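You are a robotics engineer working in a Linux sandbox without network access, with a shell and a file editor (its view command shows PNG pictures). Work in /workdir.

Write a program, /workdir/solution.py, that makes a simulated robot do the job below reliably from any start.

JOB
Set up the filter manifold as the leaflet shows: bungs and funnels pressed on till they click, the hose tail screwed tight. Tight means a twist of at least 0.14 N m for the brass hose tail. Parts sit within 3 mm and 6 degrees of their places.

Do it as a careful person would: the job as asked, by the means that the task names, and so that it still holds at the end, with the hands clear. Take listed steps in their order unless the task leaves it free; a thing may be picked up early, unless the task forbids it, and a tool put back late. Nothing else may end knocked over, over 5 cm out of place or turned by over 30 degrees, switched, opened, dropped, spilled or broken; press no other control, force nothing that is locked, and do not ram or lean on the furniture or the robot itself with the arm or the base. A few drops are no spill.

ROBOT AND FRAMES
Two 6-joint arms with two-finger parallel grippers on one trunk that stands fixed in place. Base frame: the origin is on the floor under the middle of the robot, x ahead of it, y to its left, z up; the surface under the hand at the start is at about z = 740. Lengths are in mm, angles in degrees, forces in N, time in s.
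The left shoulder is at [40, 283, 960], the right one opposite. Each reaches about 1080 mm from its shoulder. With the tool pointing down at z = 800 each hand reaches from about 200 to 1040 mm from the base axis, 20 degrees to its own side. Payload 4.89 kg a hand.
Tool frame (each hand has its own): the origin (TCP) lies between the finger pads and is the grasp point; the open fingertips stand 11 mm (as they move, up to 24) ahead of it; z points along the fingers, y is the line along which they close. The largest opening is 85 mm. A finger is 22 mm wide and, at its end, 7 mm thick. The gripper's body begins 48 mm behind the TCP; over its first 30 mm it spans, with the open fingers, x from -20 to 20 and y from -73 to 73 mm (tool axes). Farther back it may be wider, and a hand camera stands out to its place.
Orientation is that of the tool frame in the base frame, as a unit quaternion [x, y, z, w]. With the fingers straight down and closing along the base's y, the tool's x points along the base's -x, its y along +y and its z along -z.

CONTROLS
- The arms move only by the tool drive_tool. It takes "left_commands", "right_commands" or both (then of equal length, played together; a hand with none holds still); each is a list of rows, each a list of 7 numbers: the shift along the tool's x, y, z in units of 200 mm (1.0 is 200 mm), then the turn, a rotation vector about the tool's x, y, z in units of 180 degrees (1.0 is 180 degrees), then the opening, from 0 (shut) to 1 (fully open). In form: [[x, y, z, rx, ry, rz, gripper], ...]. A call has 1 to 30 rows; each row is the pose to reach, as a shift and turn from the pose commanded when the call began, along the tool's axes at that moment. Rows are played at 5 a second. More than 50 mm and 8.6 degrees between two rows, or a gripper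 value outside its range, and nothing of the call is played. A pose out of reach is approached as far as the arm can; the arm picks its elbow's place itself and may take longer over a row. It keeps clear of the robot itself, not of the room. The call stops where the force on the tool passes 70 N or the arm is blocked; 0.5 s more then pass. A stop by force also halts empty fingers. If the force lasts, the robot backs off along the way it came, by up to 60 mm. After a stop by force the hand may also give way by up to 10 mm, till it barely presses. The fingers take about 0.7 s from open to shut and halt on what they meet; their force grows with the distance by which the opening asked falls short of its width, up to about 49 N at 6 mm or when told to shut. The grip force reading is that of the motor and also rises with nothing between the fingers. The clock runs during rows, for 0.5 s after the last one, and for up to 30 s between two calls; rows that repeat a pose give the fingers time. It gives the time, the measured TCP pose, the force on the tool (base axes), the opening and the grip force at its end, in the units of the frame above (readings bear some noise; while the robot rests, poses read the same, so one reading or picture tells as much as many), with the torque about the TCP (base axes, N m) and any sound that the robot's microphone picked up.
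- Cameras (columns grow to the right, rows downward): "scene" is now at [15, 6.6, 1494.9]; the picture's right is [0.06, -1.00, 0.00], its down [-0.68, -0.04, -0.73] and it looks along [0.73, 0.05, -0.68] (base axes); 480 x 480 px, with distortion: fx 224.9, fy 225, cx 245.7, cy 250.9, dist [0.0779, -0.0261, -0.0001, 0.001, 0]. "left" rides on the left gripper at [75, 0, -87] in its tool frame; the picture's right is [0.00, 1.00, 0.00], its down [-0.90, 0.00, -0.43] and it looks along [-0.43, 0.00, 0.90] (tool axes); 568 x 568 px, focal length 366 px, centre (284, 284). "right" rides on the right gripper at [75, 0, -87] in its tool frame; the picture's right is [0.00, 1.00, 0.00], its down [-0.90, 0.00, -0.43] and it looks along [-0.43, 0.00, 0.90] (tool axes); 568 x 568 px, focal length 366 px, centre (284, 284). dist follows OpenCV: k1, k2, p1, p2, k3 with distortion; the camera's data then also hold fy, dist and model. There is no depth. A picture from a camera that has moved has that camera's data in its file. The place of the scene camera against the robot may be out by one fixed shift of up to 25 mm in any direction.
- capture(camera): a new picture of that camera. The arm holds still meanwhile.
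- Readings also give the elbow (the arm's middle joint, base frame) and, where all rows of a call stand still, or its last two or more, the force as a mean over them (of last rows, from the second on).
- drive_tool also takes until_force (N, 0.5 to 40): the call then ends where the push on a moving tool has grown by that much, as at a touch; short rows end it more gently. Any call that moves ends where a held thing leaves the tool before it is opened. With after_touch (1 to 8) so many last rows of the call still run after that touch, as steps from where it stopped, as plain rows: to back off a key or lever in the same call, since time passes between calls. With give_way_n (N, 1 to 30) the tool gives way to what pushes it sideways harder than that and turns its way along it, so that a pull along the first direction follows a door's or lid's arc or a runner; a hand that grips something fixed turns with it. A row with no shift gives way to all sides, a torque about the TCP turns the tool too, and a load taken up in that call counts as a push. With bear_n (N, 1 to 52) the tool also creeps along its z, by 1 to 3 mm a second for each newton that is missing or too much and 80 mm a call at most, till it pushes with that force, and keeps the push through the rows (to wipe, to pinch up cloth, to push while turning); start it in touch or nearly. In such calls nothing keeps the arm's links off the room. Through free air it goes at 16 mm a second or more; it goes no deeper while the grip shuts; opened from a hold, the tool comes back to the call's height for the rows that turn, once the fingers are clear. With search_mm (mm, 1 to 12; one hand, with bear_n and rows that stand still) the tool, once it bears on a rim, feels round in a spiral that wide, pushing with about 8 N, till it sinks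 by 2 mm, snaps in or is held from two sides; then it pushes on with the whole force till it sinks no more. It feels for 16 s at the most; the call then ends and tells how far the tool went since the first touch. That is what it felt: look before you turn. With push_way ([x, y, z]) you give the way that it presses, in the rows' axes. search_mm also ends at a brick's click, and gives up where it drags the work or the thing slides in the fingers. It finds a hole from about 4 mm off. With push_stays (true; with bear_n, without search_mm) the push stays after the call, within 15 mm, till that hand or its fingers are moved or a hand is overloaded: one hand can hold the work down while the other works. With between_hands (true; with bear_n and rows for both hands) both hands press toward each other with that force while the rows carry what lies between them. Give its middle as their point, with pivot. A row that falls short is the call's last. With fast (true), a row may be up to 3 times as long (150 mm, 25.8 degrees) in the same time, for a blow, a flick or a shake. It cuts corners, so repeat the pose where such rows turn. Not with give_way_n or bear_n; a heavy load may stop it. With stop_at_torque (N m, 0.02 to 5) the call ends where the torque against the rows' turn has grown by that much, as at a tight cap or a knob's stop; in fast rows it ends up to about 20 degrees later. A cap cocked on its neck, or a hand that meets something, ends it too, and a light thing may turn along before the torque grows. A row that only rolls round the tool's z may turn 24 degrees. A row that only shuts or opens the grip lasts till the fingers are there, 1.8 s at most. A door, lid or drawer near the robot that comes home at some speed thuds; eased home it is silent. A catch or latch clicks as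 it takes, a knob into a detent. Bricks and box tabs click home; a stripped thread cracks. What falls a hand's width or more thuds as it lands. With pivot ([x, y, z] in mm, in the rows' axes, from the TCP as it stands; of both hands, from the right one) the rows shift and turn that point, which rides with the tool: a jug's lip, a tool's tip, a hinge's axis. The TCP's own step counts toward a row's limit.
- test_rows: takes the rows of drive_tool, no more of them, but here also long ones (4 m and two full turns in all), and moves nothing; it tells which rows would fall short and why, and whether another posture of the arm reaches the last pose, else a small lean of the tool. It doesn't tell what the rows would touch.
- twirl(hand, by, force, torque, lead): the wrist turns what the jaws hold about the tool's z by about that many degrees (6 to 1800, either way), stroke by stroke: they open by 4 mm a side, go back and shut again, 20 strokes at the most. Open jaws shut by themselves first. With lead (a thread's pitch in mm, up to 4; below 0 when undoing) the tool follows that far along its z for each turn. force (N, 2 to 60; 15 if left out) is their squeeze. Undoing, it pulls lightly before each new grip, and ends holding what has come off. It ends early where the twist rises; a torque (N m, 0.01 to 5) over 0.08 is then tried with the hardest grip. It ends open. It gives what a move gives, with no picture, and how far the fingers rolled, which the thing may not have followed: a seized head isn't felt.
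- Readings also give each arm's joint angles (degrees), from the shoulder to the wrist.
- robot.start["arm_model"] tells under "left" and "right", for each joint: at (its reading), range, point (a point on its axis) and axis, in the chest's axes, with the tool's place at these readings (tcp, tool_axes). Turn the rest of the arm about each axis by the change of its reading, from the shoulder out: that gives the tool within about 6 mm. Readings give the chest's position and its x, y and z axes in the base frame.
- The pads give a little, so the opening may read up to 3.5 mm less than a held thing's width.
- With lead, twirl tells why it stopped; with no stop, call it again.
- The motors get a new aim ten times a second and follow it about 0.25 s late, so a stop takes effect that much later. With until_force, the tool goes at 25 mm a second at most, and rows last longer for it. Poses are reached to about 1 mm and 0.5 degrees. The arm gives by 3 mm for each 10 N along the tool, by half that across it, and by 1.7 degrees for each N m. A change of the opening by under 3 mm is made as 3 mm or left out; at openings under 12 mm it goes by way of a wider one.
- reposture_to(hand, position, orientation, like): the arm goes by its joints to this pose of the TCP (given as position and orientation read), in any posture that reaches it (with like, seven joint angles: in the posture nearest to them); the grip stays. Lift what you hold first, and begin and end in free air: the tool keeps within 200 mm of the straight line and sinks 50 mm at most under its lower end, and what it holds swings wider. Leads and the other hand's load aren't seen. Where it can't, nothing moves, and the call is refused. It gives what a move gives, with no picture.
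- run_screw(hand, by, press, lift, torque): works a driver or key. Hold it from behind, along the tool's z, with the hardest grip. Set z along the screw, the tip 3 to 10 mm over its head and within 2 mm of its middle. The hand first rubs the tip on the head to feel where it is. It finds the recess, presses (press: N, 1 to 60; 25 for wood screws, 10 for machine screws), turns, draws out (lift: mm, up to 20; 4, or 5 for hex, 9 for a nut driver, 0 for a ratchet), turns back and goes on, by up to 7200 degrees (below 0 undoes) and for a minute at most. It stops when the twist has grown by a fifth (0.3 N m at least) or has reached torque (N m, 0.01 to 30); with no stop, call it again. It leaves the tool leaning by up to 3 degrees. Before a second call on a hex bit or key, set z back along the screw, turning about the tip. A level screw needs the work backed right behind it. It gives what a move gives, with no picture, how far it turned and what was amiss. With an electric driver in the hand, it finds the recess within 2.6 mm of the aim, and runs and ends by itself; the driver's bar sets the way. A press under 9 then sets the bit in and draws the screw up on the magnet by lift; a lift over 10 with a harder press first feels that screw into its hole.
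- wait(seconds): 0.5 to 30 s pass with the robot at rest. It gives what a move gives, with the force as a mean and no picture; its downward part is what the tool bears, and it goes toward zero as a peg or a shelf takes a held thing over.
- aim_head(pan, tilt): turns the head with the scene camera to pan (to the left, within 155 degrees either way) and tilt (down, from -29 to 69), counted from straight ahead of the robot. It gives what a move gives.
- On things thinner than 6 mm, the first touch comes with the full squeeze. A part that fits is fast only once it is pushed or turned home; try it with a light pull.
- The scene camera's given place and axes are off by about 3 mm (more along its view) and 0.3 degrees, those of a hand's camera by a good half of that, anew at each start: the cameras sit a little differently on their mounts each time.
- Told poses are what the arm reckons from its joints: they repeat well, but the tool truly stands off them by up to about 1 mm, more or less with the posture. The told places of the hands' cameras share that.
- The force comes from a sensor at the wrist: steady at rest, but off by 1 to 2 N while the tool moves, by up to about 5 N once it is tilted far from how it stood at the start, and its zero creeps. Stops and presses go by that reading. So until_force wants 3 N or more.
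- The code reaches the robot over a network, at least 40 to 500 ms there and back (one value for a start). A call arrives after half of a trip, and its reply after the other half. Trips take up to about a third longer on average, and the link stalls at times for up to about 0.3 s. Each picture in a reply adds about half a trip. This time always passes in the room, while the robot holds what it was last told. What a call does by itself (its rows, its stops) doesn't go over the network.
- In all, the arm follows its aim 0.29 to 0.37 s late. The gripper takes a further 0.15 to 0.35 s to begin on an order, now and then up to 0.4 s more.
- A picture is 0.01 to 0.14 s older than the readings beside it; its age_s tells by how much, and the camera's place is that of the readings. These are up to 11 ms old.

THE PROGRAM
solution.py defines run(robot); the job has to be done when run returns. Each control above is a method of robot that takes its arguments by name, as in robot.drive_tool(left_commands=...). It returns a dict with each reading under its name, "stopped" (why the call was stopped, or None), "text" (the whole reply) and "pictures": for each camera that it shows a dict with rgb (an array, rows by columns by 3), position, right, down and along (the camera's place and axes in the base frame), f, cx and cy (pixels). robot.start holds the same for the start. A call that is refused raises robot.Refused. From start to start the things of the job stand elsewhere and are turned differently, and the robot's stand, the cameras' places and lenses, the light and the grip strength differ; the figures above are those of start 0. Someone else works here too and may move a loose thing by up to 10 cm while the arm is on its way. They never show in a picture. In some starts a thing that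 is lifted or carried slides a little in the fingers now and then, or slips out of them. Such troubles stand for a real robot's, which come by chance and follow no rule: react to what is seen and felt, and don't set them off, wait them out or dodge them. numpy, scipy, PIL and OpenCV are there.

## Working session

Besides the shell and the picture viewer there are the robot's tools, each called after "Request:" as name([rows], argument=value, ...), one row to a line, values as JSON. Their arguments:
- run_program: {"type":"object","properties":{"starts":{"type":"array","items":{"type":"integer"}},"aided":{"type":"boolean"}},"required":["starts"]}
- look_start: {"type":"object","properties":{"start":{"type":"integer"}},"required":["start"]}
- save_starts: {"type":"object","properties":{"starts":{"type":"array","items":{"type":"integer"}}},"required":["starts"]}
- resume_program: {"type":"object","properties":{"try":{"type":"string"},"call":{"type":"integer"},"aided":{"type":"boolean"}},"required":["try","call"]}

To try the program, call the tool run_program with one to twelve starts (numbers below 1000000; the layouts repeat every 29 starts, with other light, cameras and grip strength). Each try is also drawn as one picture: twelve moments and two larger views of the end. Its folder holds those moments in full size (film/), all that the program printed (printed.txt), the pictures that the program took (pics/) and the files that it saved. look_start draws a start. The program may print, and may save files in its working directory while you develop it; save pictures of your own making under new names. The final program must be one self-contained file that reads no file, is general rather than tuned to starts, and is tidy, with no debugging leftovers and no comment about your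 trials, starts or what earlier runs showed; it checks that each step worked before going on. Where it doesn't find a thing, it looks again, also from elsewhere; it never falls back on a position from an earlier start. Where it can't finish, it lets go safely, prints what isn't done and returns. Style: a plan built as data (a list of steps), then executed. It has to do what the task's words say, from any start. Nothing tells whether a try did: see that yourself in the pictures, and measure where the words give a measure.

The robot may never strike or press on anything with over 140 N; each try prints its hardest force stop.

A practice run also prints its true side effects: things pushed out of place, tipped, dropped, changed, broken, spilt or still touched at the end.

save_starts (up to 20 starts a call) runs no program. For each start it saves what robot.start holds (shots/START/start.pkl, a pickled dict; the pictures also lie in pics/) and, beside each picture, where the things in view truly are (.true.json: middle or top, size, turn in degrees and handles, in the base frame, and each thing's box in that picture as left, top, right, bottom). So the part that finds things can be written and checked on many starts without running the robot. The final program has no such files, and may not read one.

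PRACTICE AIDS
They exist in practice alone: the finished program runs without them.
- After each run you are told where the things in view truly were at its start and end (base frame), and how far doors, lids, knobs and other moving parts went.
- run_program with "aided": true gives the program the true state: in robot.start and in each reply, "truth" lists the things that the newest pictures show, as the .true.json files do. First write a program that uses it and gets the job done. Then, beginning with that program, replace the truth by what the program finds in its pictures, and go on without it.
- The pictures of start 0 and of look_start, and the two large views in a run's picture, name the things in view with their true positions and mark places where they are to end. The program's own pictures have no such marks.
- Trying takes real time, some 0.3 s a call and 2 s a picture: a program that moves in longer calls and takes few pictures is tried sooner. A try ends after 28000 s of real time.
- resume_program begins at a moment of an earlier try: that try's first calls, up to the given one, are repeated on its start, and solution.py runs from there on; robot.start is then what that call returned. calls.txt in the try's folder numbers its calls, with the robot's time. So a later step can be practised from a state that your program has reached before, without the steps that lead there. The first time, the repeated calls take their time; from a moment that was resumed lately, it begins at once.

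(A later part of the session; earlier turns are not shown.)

```bash
cd /workdir && ls && wc -l src/*.py dev/*.py && cat src/a_geometry.py src/b_shapes.py
```

```text
build.sh
dev
pics
runs
shots
solution.py
src
start0
tmp
   159 src/a_geometry.py
   254 src/b_shapes.py
   178 src/c_vision.py
   213 src/d_finding.py
   116 src/e_bench.py
   194 src/f_planning.py
   138 src/g_arm.py
   204 src/h_job.py
    39 dev/collect.py
    19 dev/collect2.py
    19 dev/e1.py
    64 dev/e2.py
    63 dev/e3.py
    33 dev/e4.py
    35 dev/e5.py
    40 dev/e6.py
    31 dev/e7.py
    14 dev/e8.py
    12 dev/e9.py
    60 dev/lib.py
     8 dev/mont.py
    12 dev/show.py
    11 dev/t1.py
    17 dev/t10.py
    16 dev/t11.py
    12 dev/t12.py
    26 dev/t13.py
     6 dev/t14.py
     9 dev/t15.py
    33 dev/t16.py
     6 dev/t17.py
     6 dev/t2.py
    22 dev/t3.py
    14 dev/t4.py
    17 dev/t5.py
     8 dev/t6.py
    13 dev/t7.py
    21 dev/t8.py
    14 dev/t9.py
    78 dev/trace.py
    21 dev/view.py
    64 dev/xlib.py
  2319 total
"""Sets up the filter manifold: hose tail, bungs, bases, support discs, funnels and lids.

Lengths are in mm, angles in degrees, forces in N. A tool pose is the 6-vector
(x, y, z, yaw, lean to x, lean to y); the leans are zero with the fingers straight down.
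"""
from dataclasses import dataclass, field
from functools import cached_property

import cv2
import numpy as np
from scipy.sparse.csgraph import dijkstra
from scipy.spatial.transform import Rotation

TABLE = 740.0
UP = np.array([0.0, 0.0, 1.0])


class Trouble(Exception):
    """A step did not work out and may be tried again."""


class Dropped(Trouble):
    """The carried part is no longer between the fingers."""


# ---------------------------------------------------------------- geometry

def unit(v):
    return v / np.maximum(np.linalg.norm(v, axis=-1, keepdims=True), 1e-9)


def wrap(angle):
    return (angle + 180.0) % 360.0 - 180.0


def heading(angle):
    angle = np.radians(angle)
    return np.stack([np.cos(angle), np.sin(angle), np.zeros_like(angle)], -1)


def bearing(v):
    return np.degrees(np.arctan2(v[..., 1], v[..., 0]))


def angle_between(a, b):
    return np.degrees(np.arccos(np.clip(np.sum(a * b, -1), -1, 1)))


def turn(rotation_vector):
    return Rotation.from_rotvec(rotation_vector, degrees=True).as_matrix()


def cross_axes(axis):
    """Two unit vectors square to an axis; the first one is level."""
    first = np.cross(UP, axis) if abs(axis[2]) < 0.999 else np.cross(axis, [1.0, 0.0, 0.0])
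    first = unit(first)
    return first, np.cross(axis, first)


def tool_axes(pose):
    """Rotation matrices (columns: the tool's x, y, z) of one pose or many."""
    pose = np.asarray(pose, float)
    flat = pose.reshape(-1, 6)
    ahead = heading(flat[:, 3])
    upright = np.stack([-ahead, np.cross(UP, ahead), np.broadcast_to(-UP, ahead.shape)], -1)
    return (turn(flat[:, [5, 4, 3]] * [1, -1, 0]) @ upright).reshape(pose.shape[:-1] + (3, 3))


def pose_of(position, axes):
    flat = axes.reshape(-1, 3, 3)
    lean = unit(flat[:, :, 2] * [1, 1, 0]) * angle_between(flat[:, :, 2], -UP)[:, None]
    upright = turn(np.cross(UP, lean)) @ flat
    angles = np.c_[bearing(-upright[:, :, 0]), lean[:, :2]].reshape(axes.shape[:-2] + (3,))
    return np.concatenate([np.broadcast_to(position, angles.shape), angles], -1)


def shifted(pose, by):
    by = np.asarray(by, float)
    return pose + np.concatenate([by, np.zeros_like(by)], -1)


def backed(pose, distance):
    """The pose drawn back along its own fingers."""
    return shifted(pose, -distance * tool_axes(pose)[..., 2])


def lean_of(pose):
    return np.hypot(pose[..., 4], pose[..., 5])


# ---------------------------------------------------------------- the arms

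SIDE = {"left": 1.0, "right": -1.0}
UPPER_ARM, FOREARM, WRIST_OFFSET, WRIST_LINK, HAND_LENGTH = 425.0, 392.0, 133.5, 100.0, 242.0
CAMERA_PLACE = np.array([75.0, 0.0, -87.0])
OPEN = 85.0


def shoulder(hand):
    return np.array([60.0, 420.0 * SIDE[hand], 960.0])


def posture(hand, poses):
    """Inverse kinematics with the elbow up, for many poses at once."""
    axes = tool_axes(poses)
    x, z = axes[..., 0], axes[..., 2]
    wrist = poses[..., :3] - HAND_LENGTH * z
    out = wrist - shoulder(hand)
    radius = np.maximum(np.hypot(out[..., 0], out[..., 1]), WRIST_OFFSET + 1)
    swing = bearing(out) + SIDE[hand] * np.degrees(np.arcsin(WRIST_OFFSET / radius))
    ahead = heading(swing)
    across = np.cross(UP, ahead)
    link = unit(np.cross(z, across))
    knuckle = wrist - WRIST_LINK * link
    run = np.sum((knuckle - shoulder(hand)) * ahead, -1)
    rise = knuckle[..., 2] - shoulder(hand)[2]
    span = np.hypot(run, rise)
    lift = np.arctan2(rise, run) + np.arccos(
        np.clip((span ** 2 + UPPER_ARM ** 2 - FOREARM ** 2) / (2 * span * UPPER_ARM), -1, 1))
    elbow = shoulder(hand) + UPPER_ARM * (ahead * np.cos(lift)[..., None] + UP * np.sin(lift)[..., None])
    roll = np.degrees(np.arctan2(np.sum(np.cross(x, -link) * z, -1), np.sum(-link * x, -1)))
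    spare = np.minimum.reduce([UPPER_ARM + FOREARM - 3.0 - span, run - 230.0, 3.0 * (171.0 - np.abs(roll)),
                               200.0 * (0.85 - np.abs(np.sum(z * across, -1)))])
    return dict(spare=spare, swing=swing, roll=roll, wrist=wrist, knuckle=knuckle, elbow=elbow,
                outward=SIDE[hand] * across, axes=axes)


def fingertip(opening):
    """How far the fingertips stand ahead of the TCP."""
    return np.interp(opening, [16, 29, 41, 52, 65, 75, 85], [24.2, 23.4, 22.1, 20.3, 17.4, 14.5, 11.0])


def hand_balls(opening):
    """The gripper as balls (x, y, z, radius) in the tool frame."""
    tip, half = fingertip(opening), opening / 2
    knee = np.array([np.interp(opening, [0, 85], [54, 66]), np.interp(opening, [0, 85], [-62, -86])])
    heel = np.array([half + 21.0, tip - 50.0])
    balls = [(81, 0, -98, 21), (58, 0, -112, 9), (-42, 0, -101, 26), (0, 0, -78, 30), (0, 0, -120, 40),
             (0, 0, -160, 40), (0, 0, -205, 40), (0, 0, -265, 46)]
    for s in (-1, 1):
        balls += [(x, s * (half + 3.7), tip - 3.5, 3.9) for x in (-7.5, 0, 7.5)]
        balls += [(x, s * (half + 7.0), tip - back, 7.0) for x in (-4.5, 4.5) for back in (13, 23, 33)]
        for share in (0.0, 0.5, 1.0):
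            y, z = heel + share * (knee - heel)
            balls += [(x, s * y, z, 11.5) for x in (-8, 8)]
        balls.append((0, s * 30.0, -80, 20))
    return np.array(balls, float)


def hand_bars(opening):
    """The gripper as its camera sees it: bars (from (y, z), to (y, z), thickness, width) in the tool frame."""
    tip, half = fingertip(opening), opening / 2
    knee = (np.interp(opening, [0, 85], [56, 68]), np.interp(opening, [0, 85], [-62, -88]))
    finger = [((half + 3.8, tip - 38), (half + 3.8, tip + 0.3), 8.4, 22.6),
              ((half + 10, tip - 40), (half + 10, tip - 6), 9, 15),
              ((half + 1, tip - 48), (half + 31, tip - 45), 17, 27),
              ((13, -81), (half + 9, tip - 43), 15, 39), (knee, (half + 25, tip - 46), 15, 24)]
    return [((-30, -70), (30, -70), 44, 26)] + [((s * a[0], a[1]), (s * b[0], b[1]), thickness, width)
                                                for s in (-1, 1) for a, b, thickness, width in finger]


# ---------------------------------------------------------------- shapes

@dataclass(frozen=True)
class Round:
    """A solid of revolution about its own z, which starts at its foot."""
    outline: tuple        # (height, radius) from the foot up
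    bore: tuple = ()      # the same for a hole along its axis
    rings: tuple = ()     # further circles that show as lines
    nut: float = 0.0      # hexagonal up to this height, with corners on the x axis

    @property
    def length(self):
        return self.outline[-1][0]

    @property
    def bound(self):
        return np.hypot(self.length / 2, max(r for _, r in self.outline)), np.array([0, 0, self.length / 2])

    def holds(self, q):
        off_axis = np.hypot(q[..., 0], q[..., 1])
        if self.nut:
            off_flat = np.radians(bearing(q) % 60.0 - 30.0)
            off_axis = np.where(q[..., 2] < self.nut, off_axis * np.cos(off_flat) / np.cos(np.pi / 6), off_axis)
        inside = (q[..., 2] > 0.05) & (q[..., 2] < self.length - 0.05) & (off_axis < radius_at(self.outline, q[..., 2]) - 0.1)
        return inside & (off_axis > radius_at(self.bore, q[..., 2]) + 0.1) if self.bore else inside

    def edges(self, eye, spacing):
        """Points and tangents of the circles and of the outline seen from the eye."""
        found = []
        for height, radius in self.outline + self.bore + self.rings:
            if self.nut and height <= self.nut and radius == self.outline[0][1]:
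                corners = radius * heading(np.arange(0.0, 361.0, 60.0)) + height * UP
                found += [segment(a, b, spacing) for a, b in zip(corners, corners[1:])]
                found += [segment(a, a + self.nut * UP, spacing) for a in corners[1:] if height == 0]
            else:
                out = heading(np.linspace(0, 360, max(8, int(2 * np.pi * radius / spacing)), endpoint=False))
                found.append((radius * out + height * UP, np.cross(UP, out)))
        for (h0, r0), (h1, r1) in zip(self.outline, self.outline[1:]):
            if h1 - h0 > 2 and h1 > self.nut:
                grazing = (r0 + (r1 - r0) / (h1 - h0) * (eye[2] - h0)) / max(np.hypot(eye[0], eye[1]), 1e-3)
                if abs(grazing) < 1:
                    for out in heading(bearing(eye) + np.degrees(np.arccos(grazing)) * np.array([-1, 1])):
                        found.append(segment(r0 * out + h0 * UP, r1 * out + h1 * UP, spacing))
        return found

    def hulls(self):
        """Convex pieces that make up the solid."""
        pieces = []
        for (h0, r0), (h1, r1) in zip(self.outline, self.outline[1:]):
            if h1 > h0:
                out = heading(np.arange(0.0, 360.0, 60.0 if h1 <= self.nut else 15.0))
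                pieces.append(np.vstack([r0 * out + h0 * UP, r1 * out + h1 * UP]))
        return pieces

    def distance(self, q):
        off_axis, nearest = np.hypot(q[..., 0], q[..., 1]), np.inf
        for (h0, r0), (h1, r1) in zip(self.outline, self.outline[1:]):
            if h1 > h0:
                wide = off_axis - np.interp(q[..., 2], (h0, h1), (r0, r1))
                high = np.abs(q[..., 2] - (h0 + h1) / 2) - (h1 - h0) / 2
                nearest = np.minimum(nearest, np.hypot(np.maximum(wide, 0), np.maximum(high, 0))
                                     + np.minimum(np.maximum(wide, high), 0))
        return nearest


@dataclass(frozen=True)
class Box:
    """A box that stands on the origin of its own frame."""
    size: tuple

    @property
    def bound(self):
        return np.linalg.norm(self.size) / 2, UP * self.size[2] / 2

    def holds(self, q):
        return np.all(np.abs(q - self.bound[1]) < np.array(self.size) / 2 - 0.1, -1)

    def edges(self, eye, spacing):
        corners = self.hulls()[0]
        return [segment(corners[i], corners[i | bit], spacing) for i in range(8) for bit in (1, 2, 4) if not i & bit]

    def hulls(self):
        return [(np.array(list(np.ndindex(2, 2, 2))) - [0.5, 0.5, 0.0]) * self.size]

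    def distance(self, q):
        over = np.abs(q - self.bound[1]) - np.array(self.size) / 2
        return np.linalg.norm(np.maximum(over, 0), axis=-1) + np.minimum(over.max(-1), 0)


def radius_at(profile, height):
    heights, radii = np.array(profile, float).T
    return np.interp(height, heights + 1e-4 * np.arange(len(heights)), radii, -1.0, -1.0)


def segment(a, b, spacing):
    count = max(1, int(np.linalg.norm(b - a) / spacing))
    share = (np.arange(count)[:, None] + 1.0) / (count + 1)
    return a + share * (b - a), np.tile(unit(b - a), (count, 1))


@dataclass(eq=False)
class Body:
    """A shape at a place. The columns of axes are the shape's own x, y and z."""
    shape: object
    origin: np.ndarray
    axes: np.ndarray = field(default_factory=lambda: np.eye(3))

    @property
    def axis(self):
        return self.axes[:, 2]

    @property
    def middle(self):
        return self.to_world(self.shape.bound[1])

    def to_world(self, q):
        return q @ self.axes.T + self.origin

    def to_own(self, p):
        return (p - self.origin) @ self.axes

    def moved(self, shift, rotation=np.eye(3), pivot=np.zeros(3)):
        return Body(self.shape, pivot + rotation @ (self.origin - pivot) + shift, rotation @ self.axes)

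    def in_tool(self, pose):
        return self.moved(-pose[:3]).moved(0.0, tool_axes(pose).T)

    def from_tool(self, pose):
        return self.moved(pose[:3], tool_axes(pose))

    def hides(self, points, eye):
        """Which of the points lie behind this body as seen from the eye."""
        reach = self.shape.bound[0]
        way = unit(eye - points)
        nearest = np.sum((self.middle - points) * way, -1)
        passing = np.linalg.norm(points + nearest[:, None] * way - self.middle, axis=-1)
        close = np.flatnonzero((passing < reach) & (nearest > -reach))
        steps = np.maximum(nearest[close, None] - reach, 0.6) + np.linspace(0, 2 * reach, 70)
        hidden = np.zeros(len(points), bool)
        hidden[close] = self.shape.holds(self.to_own(points[close, None] + steps[..., None] * way[close, None])).any(1)
        return hidden


def hand_bodies(opening):
    bodies = []
    for start, end, thickness, width in hand_bars(opening):
        start, end = np.append(0.0, start), np.append(0.0, end)
        x, z = np.array([1.0, 0.0, 0.0]), unit(end - start)
        box = Box((width, thickness, np.linalg.norm(end - start)))
        bodies.append(Body(box, start, np.stack([x, np.cross(z, x), z], 1)))
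    return bodies


# ---------------------------------------------------------------- the parts

CUP = Round(((0, 12.0), (13, 18.5), (36, 18.5)), rings=((36, 14.4),))
CUP_PLACES, CUP_RIM = (-105.0, 0.0, 105.0), 78.0
STUD, STUD_PLACE = Round(((0, 5.0), (10, 5.0))), 185.4
TUBE, END_BLOCK, FOOT = Round(((0, 15.0), (330, 15.0))), Box((24.4, 39, 42.4)), Box((26, 120, 6))
RACK, RACK_SEAT = Box((212, 132, 25)), 31.0
LEAFLET_FOOTPRINT, LEAFLET_FACE, LEAFLET_LEAN = Box((190, 422, 1)), Box((4, 430, 320)), 24.0

STEEP = tuple(range(-35, 36, 5))
ASLANT = tuple(sign * angle for angle in (40, 45, *range(50, 181, 10)) for sign in (-1, 1))


@dataclass(frozen=True)
class Hold:
    """A way to grip a part, with the pads closing across its axis."""
    height: float             # where on the axis, from the foot
    width: float
    bite: float               # how far the fingertips reach past that point
    angles: tuple             # between the fingers and the axis; 0 is from straight above
    floor: float = -np.inf    # the height on the part that the fingertips stay above
    shut: float = 0.0         # the opening asked for while it is held


@dataclass(frozen=True)
class Kind:
    name: str
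    colour: str
    shape: Round
    rests: tuple              # elevations of its axis in which it can lie on the table
    places: tuple             # where along the manifold it is fitted
    seat: float               # height of its foot over the table when fitted
    entry: float              # how far it goes into or over its seat
    holds: tuple              # the first one is for fitting it, the others are for turning it over
    pressing: Hold = None     # how the fingertips press it till it clicks


TAIL = Kind(
    "hose tail", "amber",
    Round(((0, 13.2), (14, 13.2), (14, 4.8), (19, 4.8), (19, 5.9), (34, 5.7), (40, 4.6)), rings=((40, 2.8),), nut=14),
    rests=(90, 0), places=(STUD_PLACE,), seat=48, entry=8.4,
    holds=(Hold(7, 22.5, 4.5, (0,)), Hold(31, 11, 3.8, tuple(a for a in STEEP + ASLANT if abs(a) <= 120))))
BUNG = Kind(
    "bung", "red",
    Round(((0, 12), (1.5, 13.9), (12, 13.9), (12, 18.1), (25, 18.1), (26, 17.2)), ((0, 5.3), (24.4, 5.3), (26, 6.9))),
    rests=(90, -90, 20, 0), places=CUP_PLACES, seat=66, entry=12,
    holds=(Hold(19, 36, 6, STEEP[1:-1], floor=13, shut=32), Hold(19, 36, 6, ASLANT, shut=32)),
    pressing=Hold(26, 12, 0, STEEP, floor=26))
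BASE = Kind(
    "filter base", "blue",
    Round(((0, 4.8), (24, 4.8), (24, 11.5), (32, 26), (42, 26), (42, 21.5), (49, 21.5), (50, 20.6)),
          ((30, 6.3), (48.4, 6.3), (50, 7.9))),
    rests=(90, -90, 34, 0), places=CUP_PLACES, seat=68, entry=24,
    holds=(Hold(37, 52, 11, STEEP), Hold(37, 52, 11, ASLANT)))
DISC = Kind(
    "support disc", "white",
    Round(((0, 6), (6, 6), (6, 20.9), (11, 20.9))),
    rests=(90, -90, 68), places=CUP_PLACES, seat=112, entry=6,
    holds=(Hold(8.5, 42, 4, STEEP, floor=-1), Hold(8.5, 42, 2, ASLANT)))
FUNNEL = Kind(
    "funnel", "amber",
    Round(((0, 25.9), (68, 27.9)), ((0, 23), (1, 22), (68, 24.7)), rings=((35, 27), (56, 27.6))),
    rests=(90, -90, 1.7), places=CUP_PLACES, seat=110, entry=13,
    holds=(Hold(50, 55, 14, STEEP), Hold(40, 54, 14, ASLANT), Hold(36, 54, 5, ASLANT)),
    pressing=Hold(68, 46, 0, STEEP, floor=68))
LID = Kind(
    "lid", "white",
    Round(((0, 22), (2, 24), (7.8, 24), (7.8, 28.5), (10, 28.5), (10, 8), (26, 8))),
    rests=(90, -52), places=CUP_PLACES, seat=171, entry=7,
    holds=(Hold(18, 16, 6, STEEP, floor=11), Hold(9, 57, 2, ASLANT)))
KINDS = (TAIL, BUNG, BASE, DISC, FUNNEL, LID)


@dataclass(eq=False)
class Part:
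    kind: Kind
    body: Body
    score: float = 1.0        # how well it matched the picture in which it was found
    detail: float = 0.0       # pixels to the millimetre in the closest look at it


def resting(shape, place, elevation, azimuth, floor=TABLE):
    """The shape at rest on the floor, its middle over the place and its axis raised by the elevation."""
    axes = turn(azimuth * UP) @ turn([0, 90.0 - elevation, 0])
    body = Body(shape, np.zeros(3), axes)
    lowest = min(body.to_world(piece)[:, 2].min() for piece in shape.hulls())
    if shape.nut and abs(elevation) < 45:
        lowest *= np.cos(np.pi / 6)
    return body.moved(np.array([place[0] - body.middle[0], place[1] - body.middle[1], floor - lowest]))


def manifold_bodies(frame):
    """The pieces of the manifold whose middle cup stands over the frame's origin, x toward the stud."""
    def piece(shape, u, z=0.0, axes=np.eye(3)):
        return Body(shape, frame.to_world(np.array([u, 0.0, z])), frame.axes @ axes)

    return ([piece(CUP, u, CUP_RIM - CUP.length) for u in CUP_PLACES] + [piece(TUBE, -148.0, 27.3, turn([0, 90, 0]))]
            + [piece(shape, u, z) for u in (-152.0, STUD_PLACE) for shape, z in ((END_BLOCK, 4.0), (FOOT, 3.0))]
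            + [piece(STUD, STUD_PLACE, 46.4)])
```

```bash
cd /workdir && cat src/g_arm.py src/h_job.py
```

```text
# ---------------------------------------------------------------- driving an arm

def give(pose, force):
    """How far the commanded pose must lie beyond the tool for it to push with this force."""
    along = tool_axes(pose)[:, 2]
    return 0.3 * force + 0.17 * along * (along @ force)


class Arm:
    """One arm with its gripper and camera; aim is the pose last commanded, from which rows count."""

    def __init__(self, robot, hand):
        self.robot, self.hand = robot, hand
        self.mount = np.zeros(6)
        self.zero = np.zeros(3)
        self.clicked = False
        self.hold = self.load = None
        self.read(robot.start)
        self.aim, self.asked = self.pose, min(self.opening, OPEN)

    def read(self, reply):
        axes = Rotation.from_quat(reply[self.hand + "_orientation"]).as_matrix()
        self.pose = pose_of(np.array(reply[self.hand + "_position"], float), axes)
        self.opening = reply[self.hand + "_opening"]
        self.force = np.array(reply[self.hand + "_wrist_force"], float) - self.zero
        self.clicked |= "snap" in str(reply.get("heard"))
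        self.stopped = reply.get("stopped")

    def tare(self):
        self.zero, self.force = self.zero + self.force, np.zeros(3)

    def held(self):
        return [] if self.load is None else [self.load.from_tool(self.pose)]

    def balls(self):
        balls = hand_balls(max(self.opening, self.asked))
        if self.load is None:
            return balls
        points = self.load.to_world(np.vstack(self.load.shape.hulls())[::3])
        return np.vstack([balls, np.c_[points, np.ones(len(points))]])

    def picture(self):
        return Picture(self.robot.capture(camera=self.hand)["pictures"][self.hand], self.pose, self.opening, self.mount)

    def play(self, poses, **options):
        """Plays the poses as rows; tells whether they ran to their end."""
        for first in range(0, len(poses), 22):
            some, axes = np.array(poses[first:first + 22]), tool_axes(self.aim)
            turns = Rotation.from_matrix(axes.T @ tool_axes(some)).as_rotvec(degrees=True)
            rows = np.c_[(some[:, :3] - self.aim[:3]) @ axes / 200, turns / 180, [self.asked / OPEN] * len(some)]
            self.read(self.robot.drive_tool(**{self.hand + "_commands": rows.tolist()}, **options))
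            self.aim = self.pose if self.stopped else some[-1]
            if self.load is not None and (self.opening < 0.7 * self.hold.width or "left the tool" in str(self.stopped)):
                raise Dropped("the part has left the fingers")
            if self.stopped:
                return False
        return True

    def follow(self, corners, **options):
        """Goes straight from corner to corner through free air; tells whether nothing stopped it."""
        poses = []
        for start, goal in zip([self.aim, *corners], corners):
            poses += [*poses[-1:], *between(self.hand, start, goal, 45.0, 7.5)]
        if not self.play(poses, **options):
            return False
        error = self.pose - self.aim
        error[3] = wrap(error[3])
        self.aim = self.aim + error * (1.0 if np.abs(error).max() > 1.5 else 0.5)
        return np.abs(error).max() < 8

    def move(self, *corners, **options):
        if not self.follow(corners, **options):
            raise Trouble(f"the {self.hand} arm was held up on its way")

    def feel(self, corners, force):
        """Goes slowly from corner to corner until it touches something; tells whether it did."""
        self.tare()
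        return not self.play(np.vstack([between(self.hand, start, goal, 5.0, 2.0)
                                        for start, goal in zip([self.aim, *corners], corners)]), until_force=force)

    def lower(self, pose, height, past, force):
        """Comes straight down on a pose, feeling its way from that height over it to a little past it."""
        self.move(shifted(pose, (height + 10) * UP), shifted(pose, (height + 2) * UP))
        self.aim = self.pose
        return self.feel([shifted(pose, height * UP), shifted(pose, -past * UP)], force)

    def set_opening(self, opening):
        self.asked = min(opening, OPEN)
        self.play([self.aim] * 3)

    def let_go(self):
        width, self.load = self.hold.width, None
        self.set_opening(width + PLAY)

    def relax(self):
        """Takes the push off the tool without lifting it."""
        for _ in range(3):
            if np.linalg.norm(self.force) > 4:
                self.play(between(self.hand, self.aim, shifted(self.aim, 0.9 * give(self.pose, self.force)), 20.0, 5.0))

    def push(self, forces):
        """Presses straight down, harder and harder, until something clicks."""
        for force in forces:
            for _ in range(2):
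                if not self.clicked and self.force[2] < force - 4:
                    goal = shifted(self.aim, give(self.pose, (self.force[2] - force) * UP))
                    self.play([*between(self.hand, self.aim, goal, 3.0, 2.0), goal])
        self.relax()

    def bear(self, force, **options):
        """Creeps straight down until it pushes with that force."""
        self.play([self.aim] * 5, bear_n=force, push_way=(-UP @ tool_axes(self.aim)).tolist(), **options)
        self.aim = shifted(self.pose, -give(self.pose, self.force))

    def twirl(self, by, **options):
        self.load = None
        self.read(self.robot.twirl(hand=self.hand, by=by, **options))
        self.aim, self.asked = self.pose, min(self.opening, OPEN)

    def note_load(self, picture, body):
        """Takes the part that rested as this body to be held now, where the picture shows it."""
        load = body.in_tool(self.pose)
        body = load.moved(load.to_world(self.hold.height * UP) * [0, -1, 0]).from_tool(self.pose)
        found = fit(picture, [body], freedoms(np.diag([1.5, 1.5, 0.3]), 0.5 * np.eye(3)), search=3.0)
        self.load = found.applied(body).in_tool(self.pose)

    def watch_load(self, picture):
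        """Follows the held part, should it have slid or swung in the fingers."""
        x, y, z = tool_axes(self.pose).T
        body, down = self.held()[0], unit(y * y[2] - UP)
        found = fit(picture, [body], freedoms([4 * down, 0.6 * np.cross(y, down), 0.3 * y], [4 * y]), (), 8.0,
                    body.to_world(self.hold.height * UP))
        if found.support < 0.25:
            raise Trouble("the part does not sit in the fingers as it should")
        if np.linalg.norm(found.change[:3]) > 1.2 or np.linalg.norm(found.change[3:]) > 2.0:
            self.load = found.applied(body).in_tool(self.pose)


# ---------------------------------------------------------------- the job

class Job:
    def __init__(self, robot):
        self.arms = {hand: Arm(robot, hand) for hand in SIDE}
        self.arm = self.arms["right"]
        self.bench = Bench()

    # ---- getting about and looking

    def travel(self, arm, goal):
        arm.move(*route(arm.hand, arm.aim, goal, arm.balls(), self.bench.obstacles()))

    def park(self, arm):
        home = np.array([380.0, 640.0 * SIDE[arm.hand], 1080.0, 0.0, 0.0, 0.0])
        if np.linalg.norm(arm.pose[:3] - home[:3]) > 20:
            self.travel(arm, home)

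    def take(self, hand):
        """The arm to work with, once the other one is out of its way."""
        for other in self.arms.values():
            if other.hand != hand:
                self.park(other)
        self.arm = self.arms[hand]
        return self.arm

    def view(self, hand, target, distance, yaw=0.0):
        arm = self.take(hand)
        arm.asked = OPEN
        self.travel(arm, view_pose(hand, np.array(target, float), distance, yaw, self.bench.obstacles()))
        return arm.picture()

    def overview(self, offset=0.0, yaw=0.0):
        """Pictures of the whole table by both hands."""
        for hand, outer, inner in (("left", 500, 240), ("right", -280, -20)):
            for x, y in ((650, outer), (920, outer), (920, inner), (650, inner)):
                yield hand, self.view(hand, (x - offset, y + offset * SIDE[hand], TABLE), 430, yaw * SIDE[hand])

    def survey(self):
        bench, pictures = self.bench, []
        for offset, yaw in ((0, 0), (60, -45)):
            if bench.frame is None:
                pictures += self.overview(offset, yaw)
                bench.frame = find_manifold([picture for _, picture in pictures])
        if bench.frame is None:
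            raise Trouble("the manifold is not to be seen")
        bench.find_fixtures([picture for _, picture in pictures])
        for hand in ("right", "left"):
            close = [self.view(hand, bench.frame.origin + 60 * UP, 290, yaw) for yaw in (-90, 0, 90)]
            self.arms[hand].mount, bench.frame = calibrate(close, bench.frame)
            pictures += [(hand, picture) for picture in close]
        for hand, picture in pictures:
            picture.remount(self.arms[hand].mount)
            bench.absorb(picture)
        self.search(KINDS)
        bench.mark_ground()

    def search(self, kinds):
        """Looks over the table from new places for as long as parts of these kinds are missing."""
        for offset, yaw in ((60, -45), (-40, 45)):
            views = self.overview(offset, yaw)
            while set(kinds) & set(self.bench.missing()) and (view := next(views, None)):
                self.bench.absorb(view[1])

    # ---- handling

    def pick(self, part, leg):
        """Takes up the part; tells whether it lay as the leg expects."""
        bench, arm, name = self.bench, self.take(leg.hand), part.kind.name
        arm.asked, arm.hold = min(leg.hold.width + PLAY, OPEN), leg.hold
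        self.travel(arm, backed(leg.pick, HOVER))
        picture = arm.picture()
        bench.absorb(picture)
        if part in bench.loose and not bench.confirm(picture, part):
            bench.loose.remove(part)
        if part not in bench.loose or np.trace(part.body.axes @ leg.start.axes.T) < 2.93:
            return False
        grasp = leg.start.in_tool(leg.pick)
        pose = holding(grasp, part.body)
        if arm.feel([backed(pose, HOVER - 5), pose], 8) and np.linalg.norm((arm.pose - pose)[:3]) > 3:
            raise Trouble(f"the fingers met something on the way to the {name}")
        if not bench.confirm(arm.picture(), part):
            raise Trouble(f"the {name} is not between the fingers")
        pose = holding(grasp, part.body)
        if np.linalg.norm((arm.pose - pose)[:3]) > 1.3:
            arm.aim = arm.pose
            arm.move(pose)
        arm.set_opening(leg.hold.shut)
        if abs(arm.opening - leg.hold.width + 1) > 4.5:
            raise Trouble(f"the fingers closed on {arm.opening:.0f} mm, not on the {name}")
        bench.loose.remove(part)
        arm.note_load(arm.picture(), part.body)
        arm.move(shifted(arm.aim, LIFT * UP))
        return True

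    def withdraw(self):
        self.arm.let_go()
        self.arm.move(backed(self.arm.aim, HOVER))

    def set_down(self, kind, pose, body):
        arm = self.arm
        self.travel(arm, shifted(pose, LIFT * UP))
        arm.watch_load(arm.picture())
        arm.lower(aligned(pose, arm.load, body), 10, 8, 4)
        arm.relax()
        self.bench.loose.append(Part(kind, body))
        self.withdraw()
        self.bench.absorb(arm.picture())

    def insert(self, kind, place, pose):
        bench, arm = self.bench, self.arm
        self.travel(arm, shifted(pose, (kind.entry + 22) * UP))
        for _ in range(3):
            picture = arm.picture()
            arm.watch_load(picture)
            if not bench.track_manifold(picture, arm.held()):
                raise Trouble("the manifold is not where it was")
            pose = aligned(pose, arm.load, bench.find_seat(picture, kind, place, arm.held()))
            arm.lower(pose, kind.entry + 3, 4, 7)
            slack = 6.5 if kind is TAIL else 2.5
            if arm.pose[2] - pose[2] > slack:
                arm.bear(9, search_mm=5)
                arm.relax()
            if arm.pose[2] - pose[2] < slack:
                return
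            arm.move(shifted(arm.pose, (pose[2] - arm.pose[2] + kind.entry + 22) * UP))
        raise Trouble(f"the {kind.name} does not go in")

    def screw(self):
        self.arm.bear(6)
        for _ in range(3):
            self.arm.twirl(1440, lead=1.5, force=20, torque=0.3)
            if "torque" in str(self.arm.stopped):
                return
        raise Trouble("the hose tail does not get tight")

    def press(self, kind, place):
        """Presses a part home with the fingertips."""
        seat, hold = self.bench.seat(kind, place), kind.pressing
        others = apart_from(seat, self.bench.obstacles())
        options = [(cost + abs(angle) / 10 + (hand != self.arm.hand), hand, pose) for hand in SIDE
                   for angle, cost, pose in zip(hold.angles, *best_grasps(hand, hold, seat, others))]
        cost, hand, pose = min(options, key=lambda option: option[0])
        if cost == np.inf:
            raise Trouble(f"neither hand can press the {kind.name}")
        x, _, z = tool_axes(pose).T
        edge = pose[:3] + fingertip(hold.width) * z - 11 * np.sign(x[2].round(2)) * x
        pose = shifted(pose, seat.to_world(hold.height * UP) - edge)
        arm = self.take(hand)
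        arm.asked, arm.clicked = hold.width, False
        self.travel(arm, shifted(pose, 15 * UP))
        arm.feel([shifted(pose, 8 * UP), shifted(pose, -5 * UP)], 5)
        arm.push((25, 42, 54, 64))
        arm.asked = hold.width + 2 * PLAY
        arm.move(shifted(arm.pose, 10 * UP), backed(shifted(arm.pose, 10 * UP), HOVER))

    def carry(self, kind, place):
        """Brings a part one leg nearer to its seat."""
        bench = self.bench
        self.search([kind])
        if not bench.parts(kind):
            raise Trouble(f"no {kind.name} is to be seen")
        part = bench.parts(kind)[0]
        leg = next_leg(bench, part, bench.seat(kind, place), self.arm.hand)
        if not self.pick(part, leg):
            return
        if not leg.final:
            return self.set_down(kind, leg.put, leg.goal)
        self.arm.clicked = False
        self.insert(kind, place, leg.put)
        if kind is TAIL:
            self.screw()
        if kind is FUNNEL:
            self.arm.push((20, 32))
        bench.fitted.append((kind, place))
        self.withdraw()
        if kind.pressing and not self.arm.clicked:
            self.press(kind, place)
        picture = self.arm.picture()
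        bench.track_manifold(picture)
        bench.seated(picture, kind, place)

    def install(self, kind, place):
        for _ in range(8):
            if (kind, place) not in self.bench.fitted:
                self.carry(kind, place)

    def finish(self):
        for arm in self.arms.values():
            self.park(arm)


PLAN = [("finding the manifold and the parts", Job.survey, ()),
        *((f"{kind.name} {number}", Job.install, (kind, place))
          for kind in KINDS for number, place in enumerate(kind.places, 1)),
        ("clearing the hands", Job.finish, ())]


def run(robot):
    job = Job(robot)
    for name, step, arguments in PLAN:
        step(job, *arguments)
```

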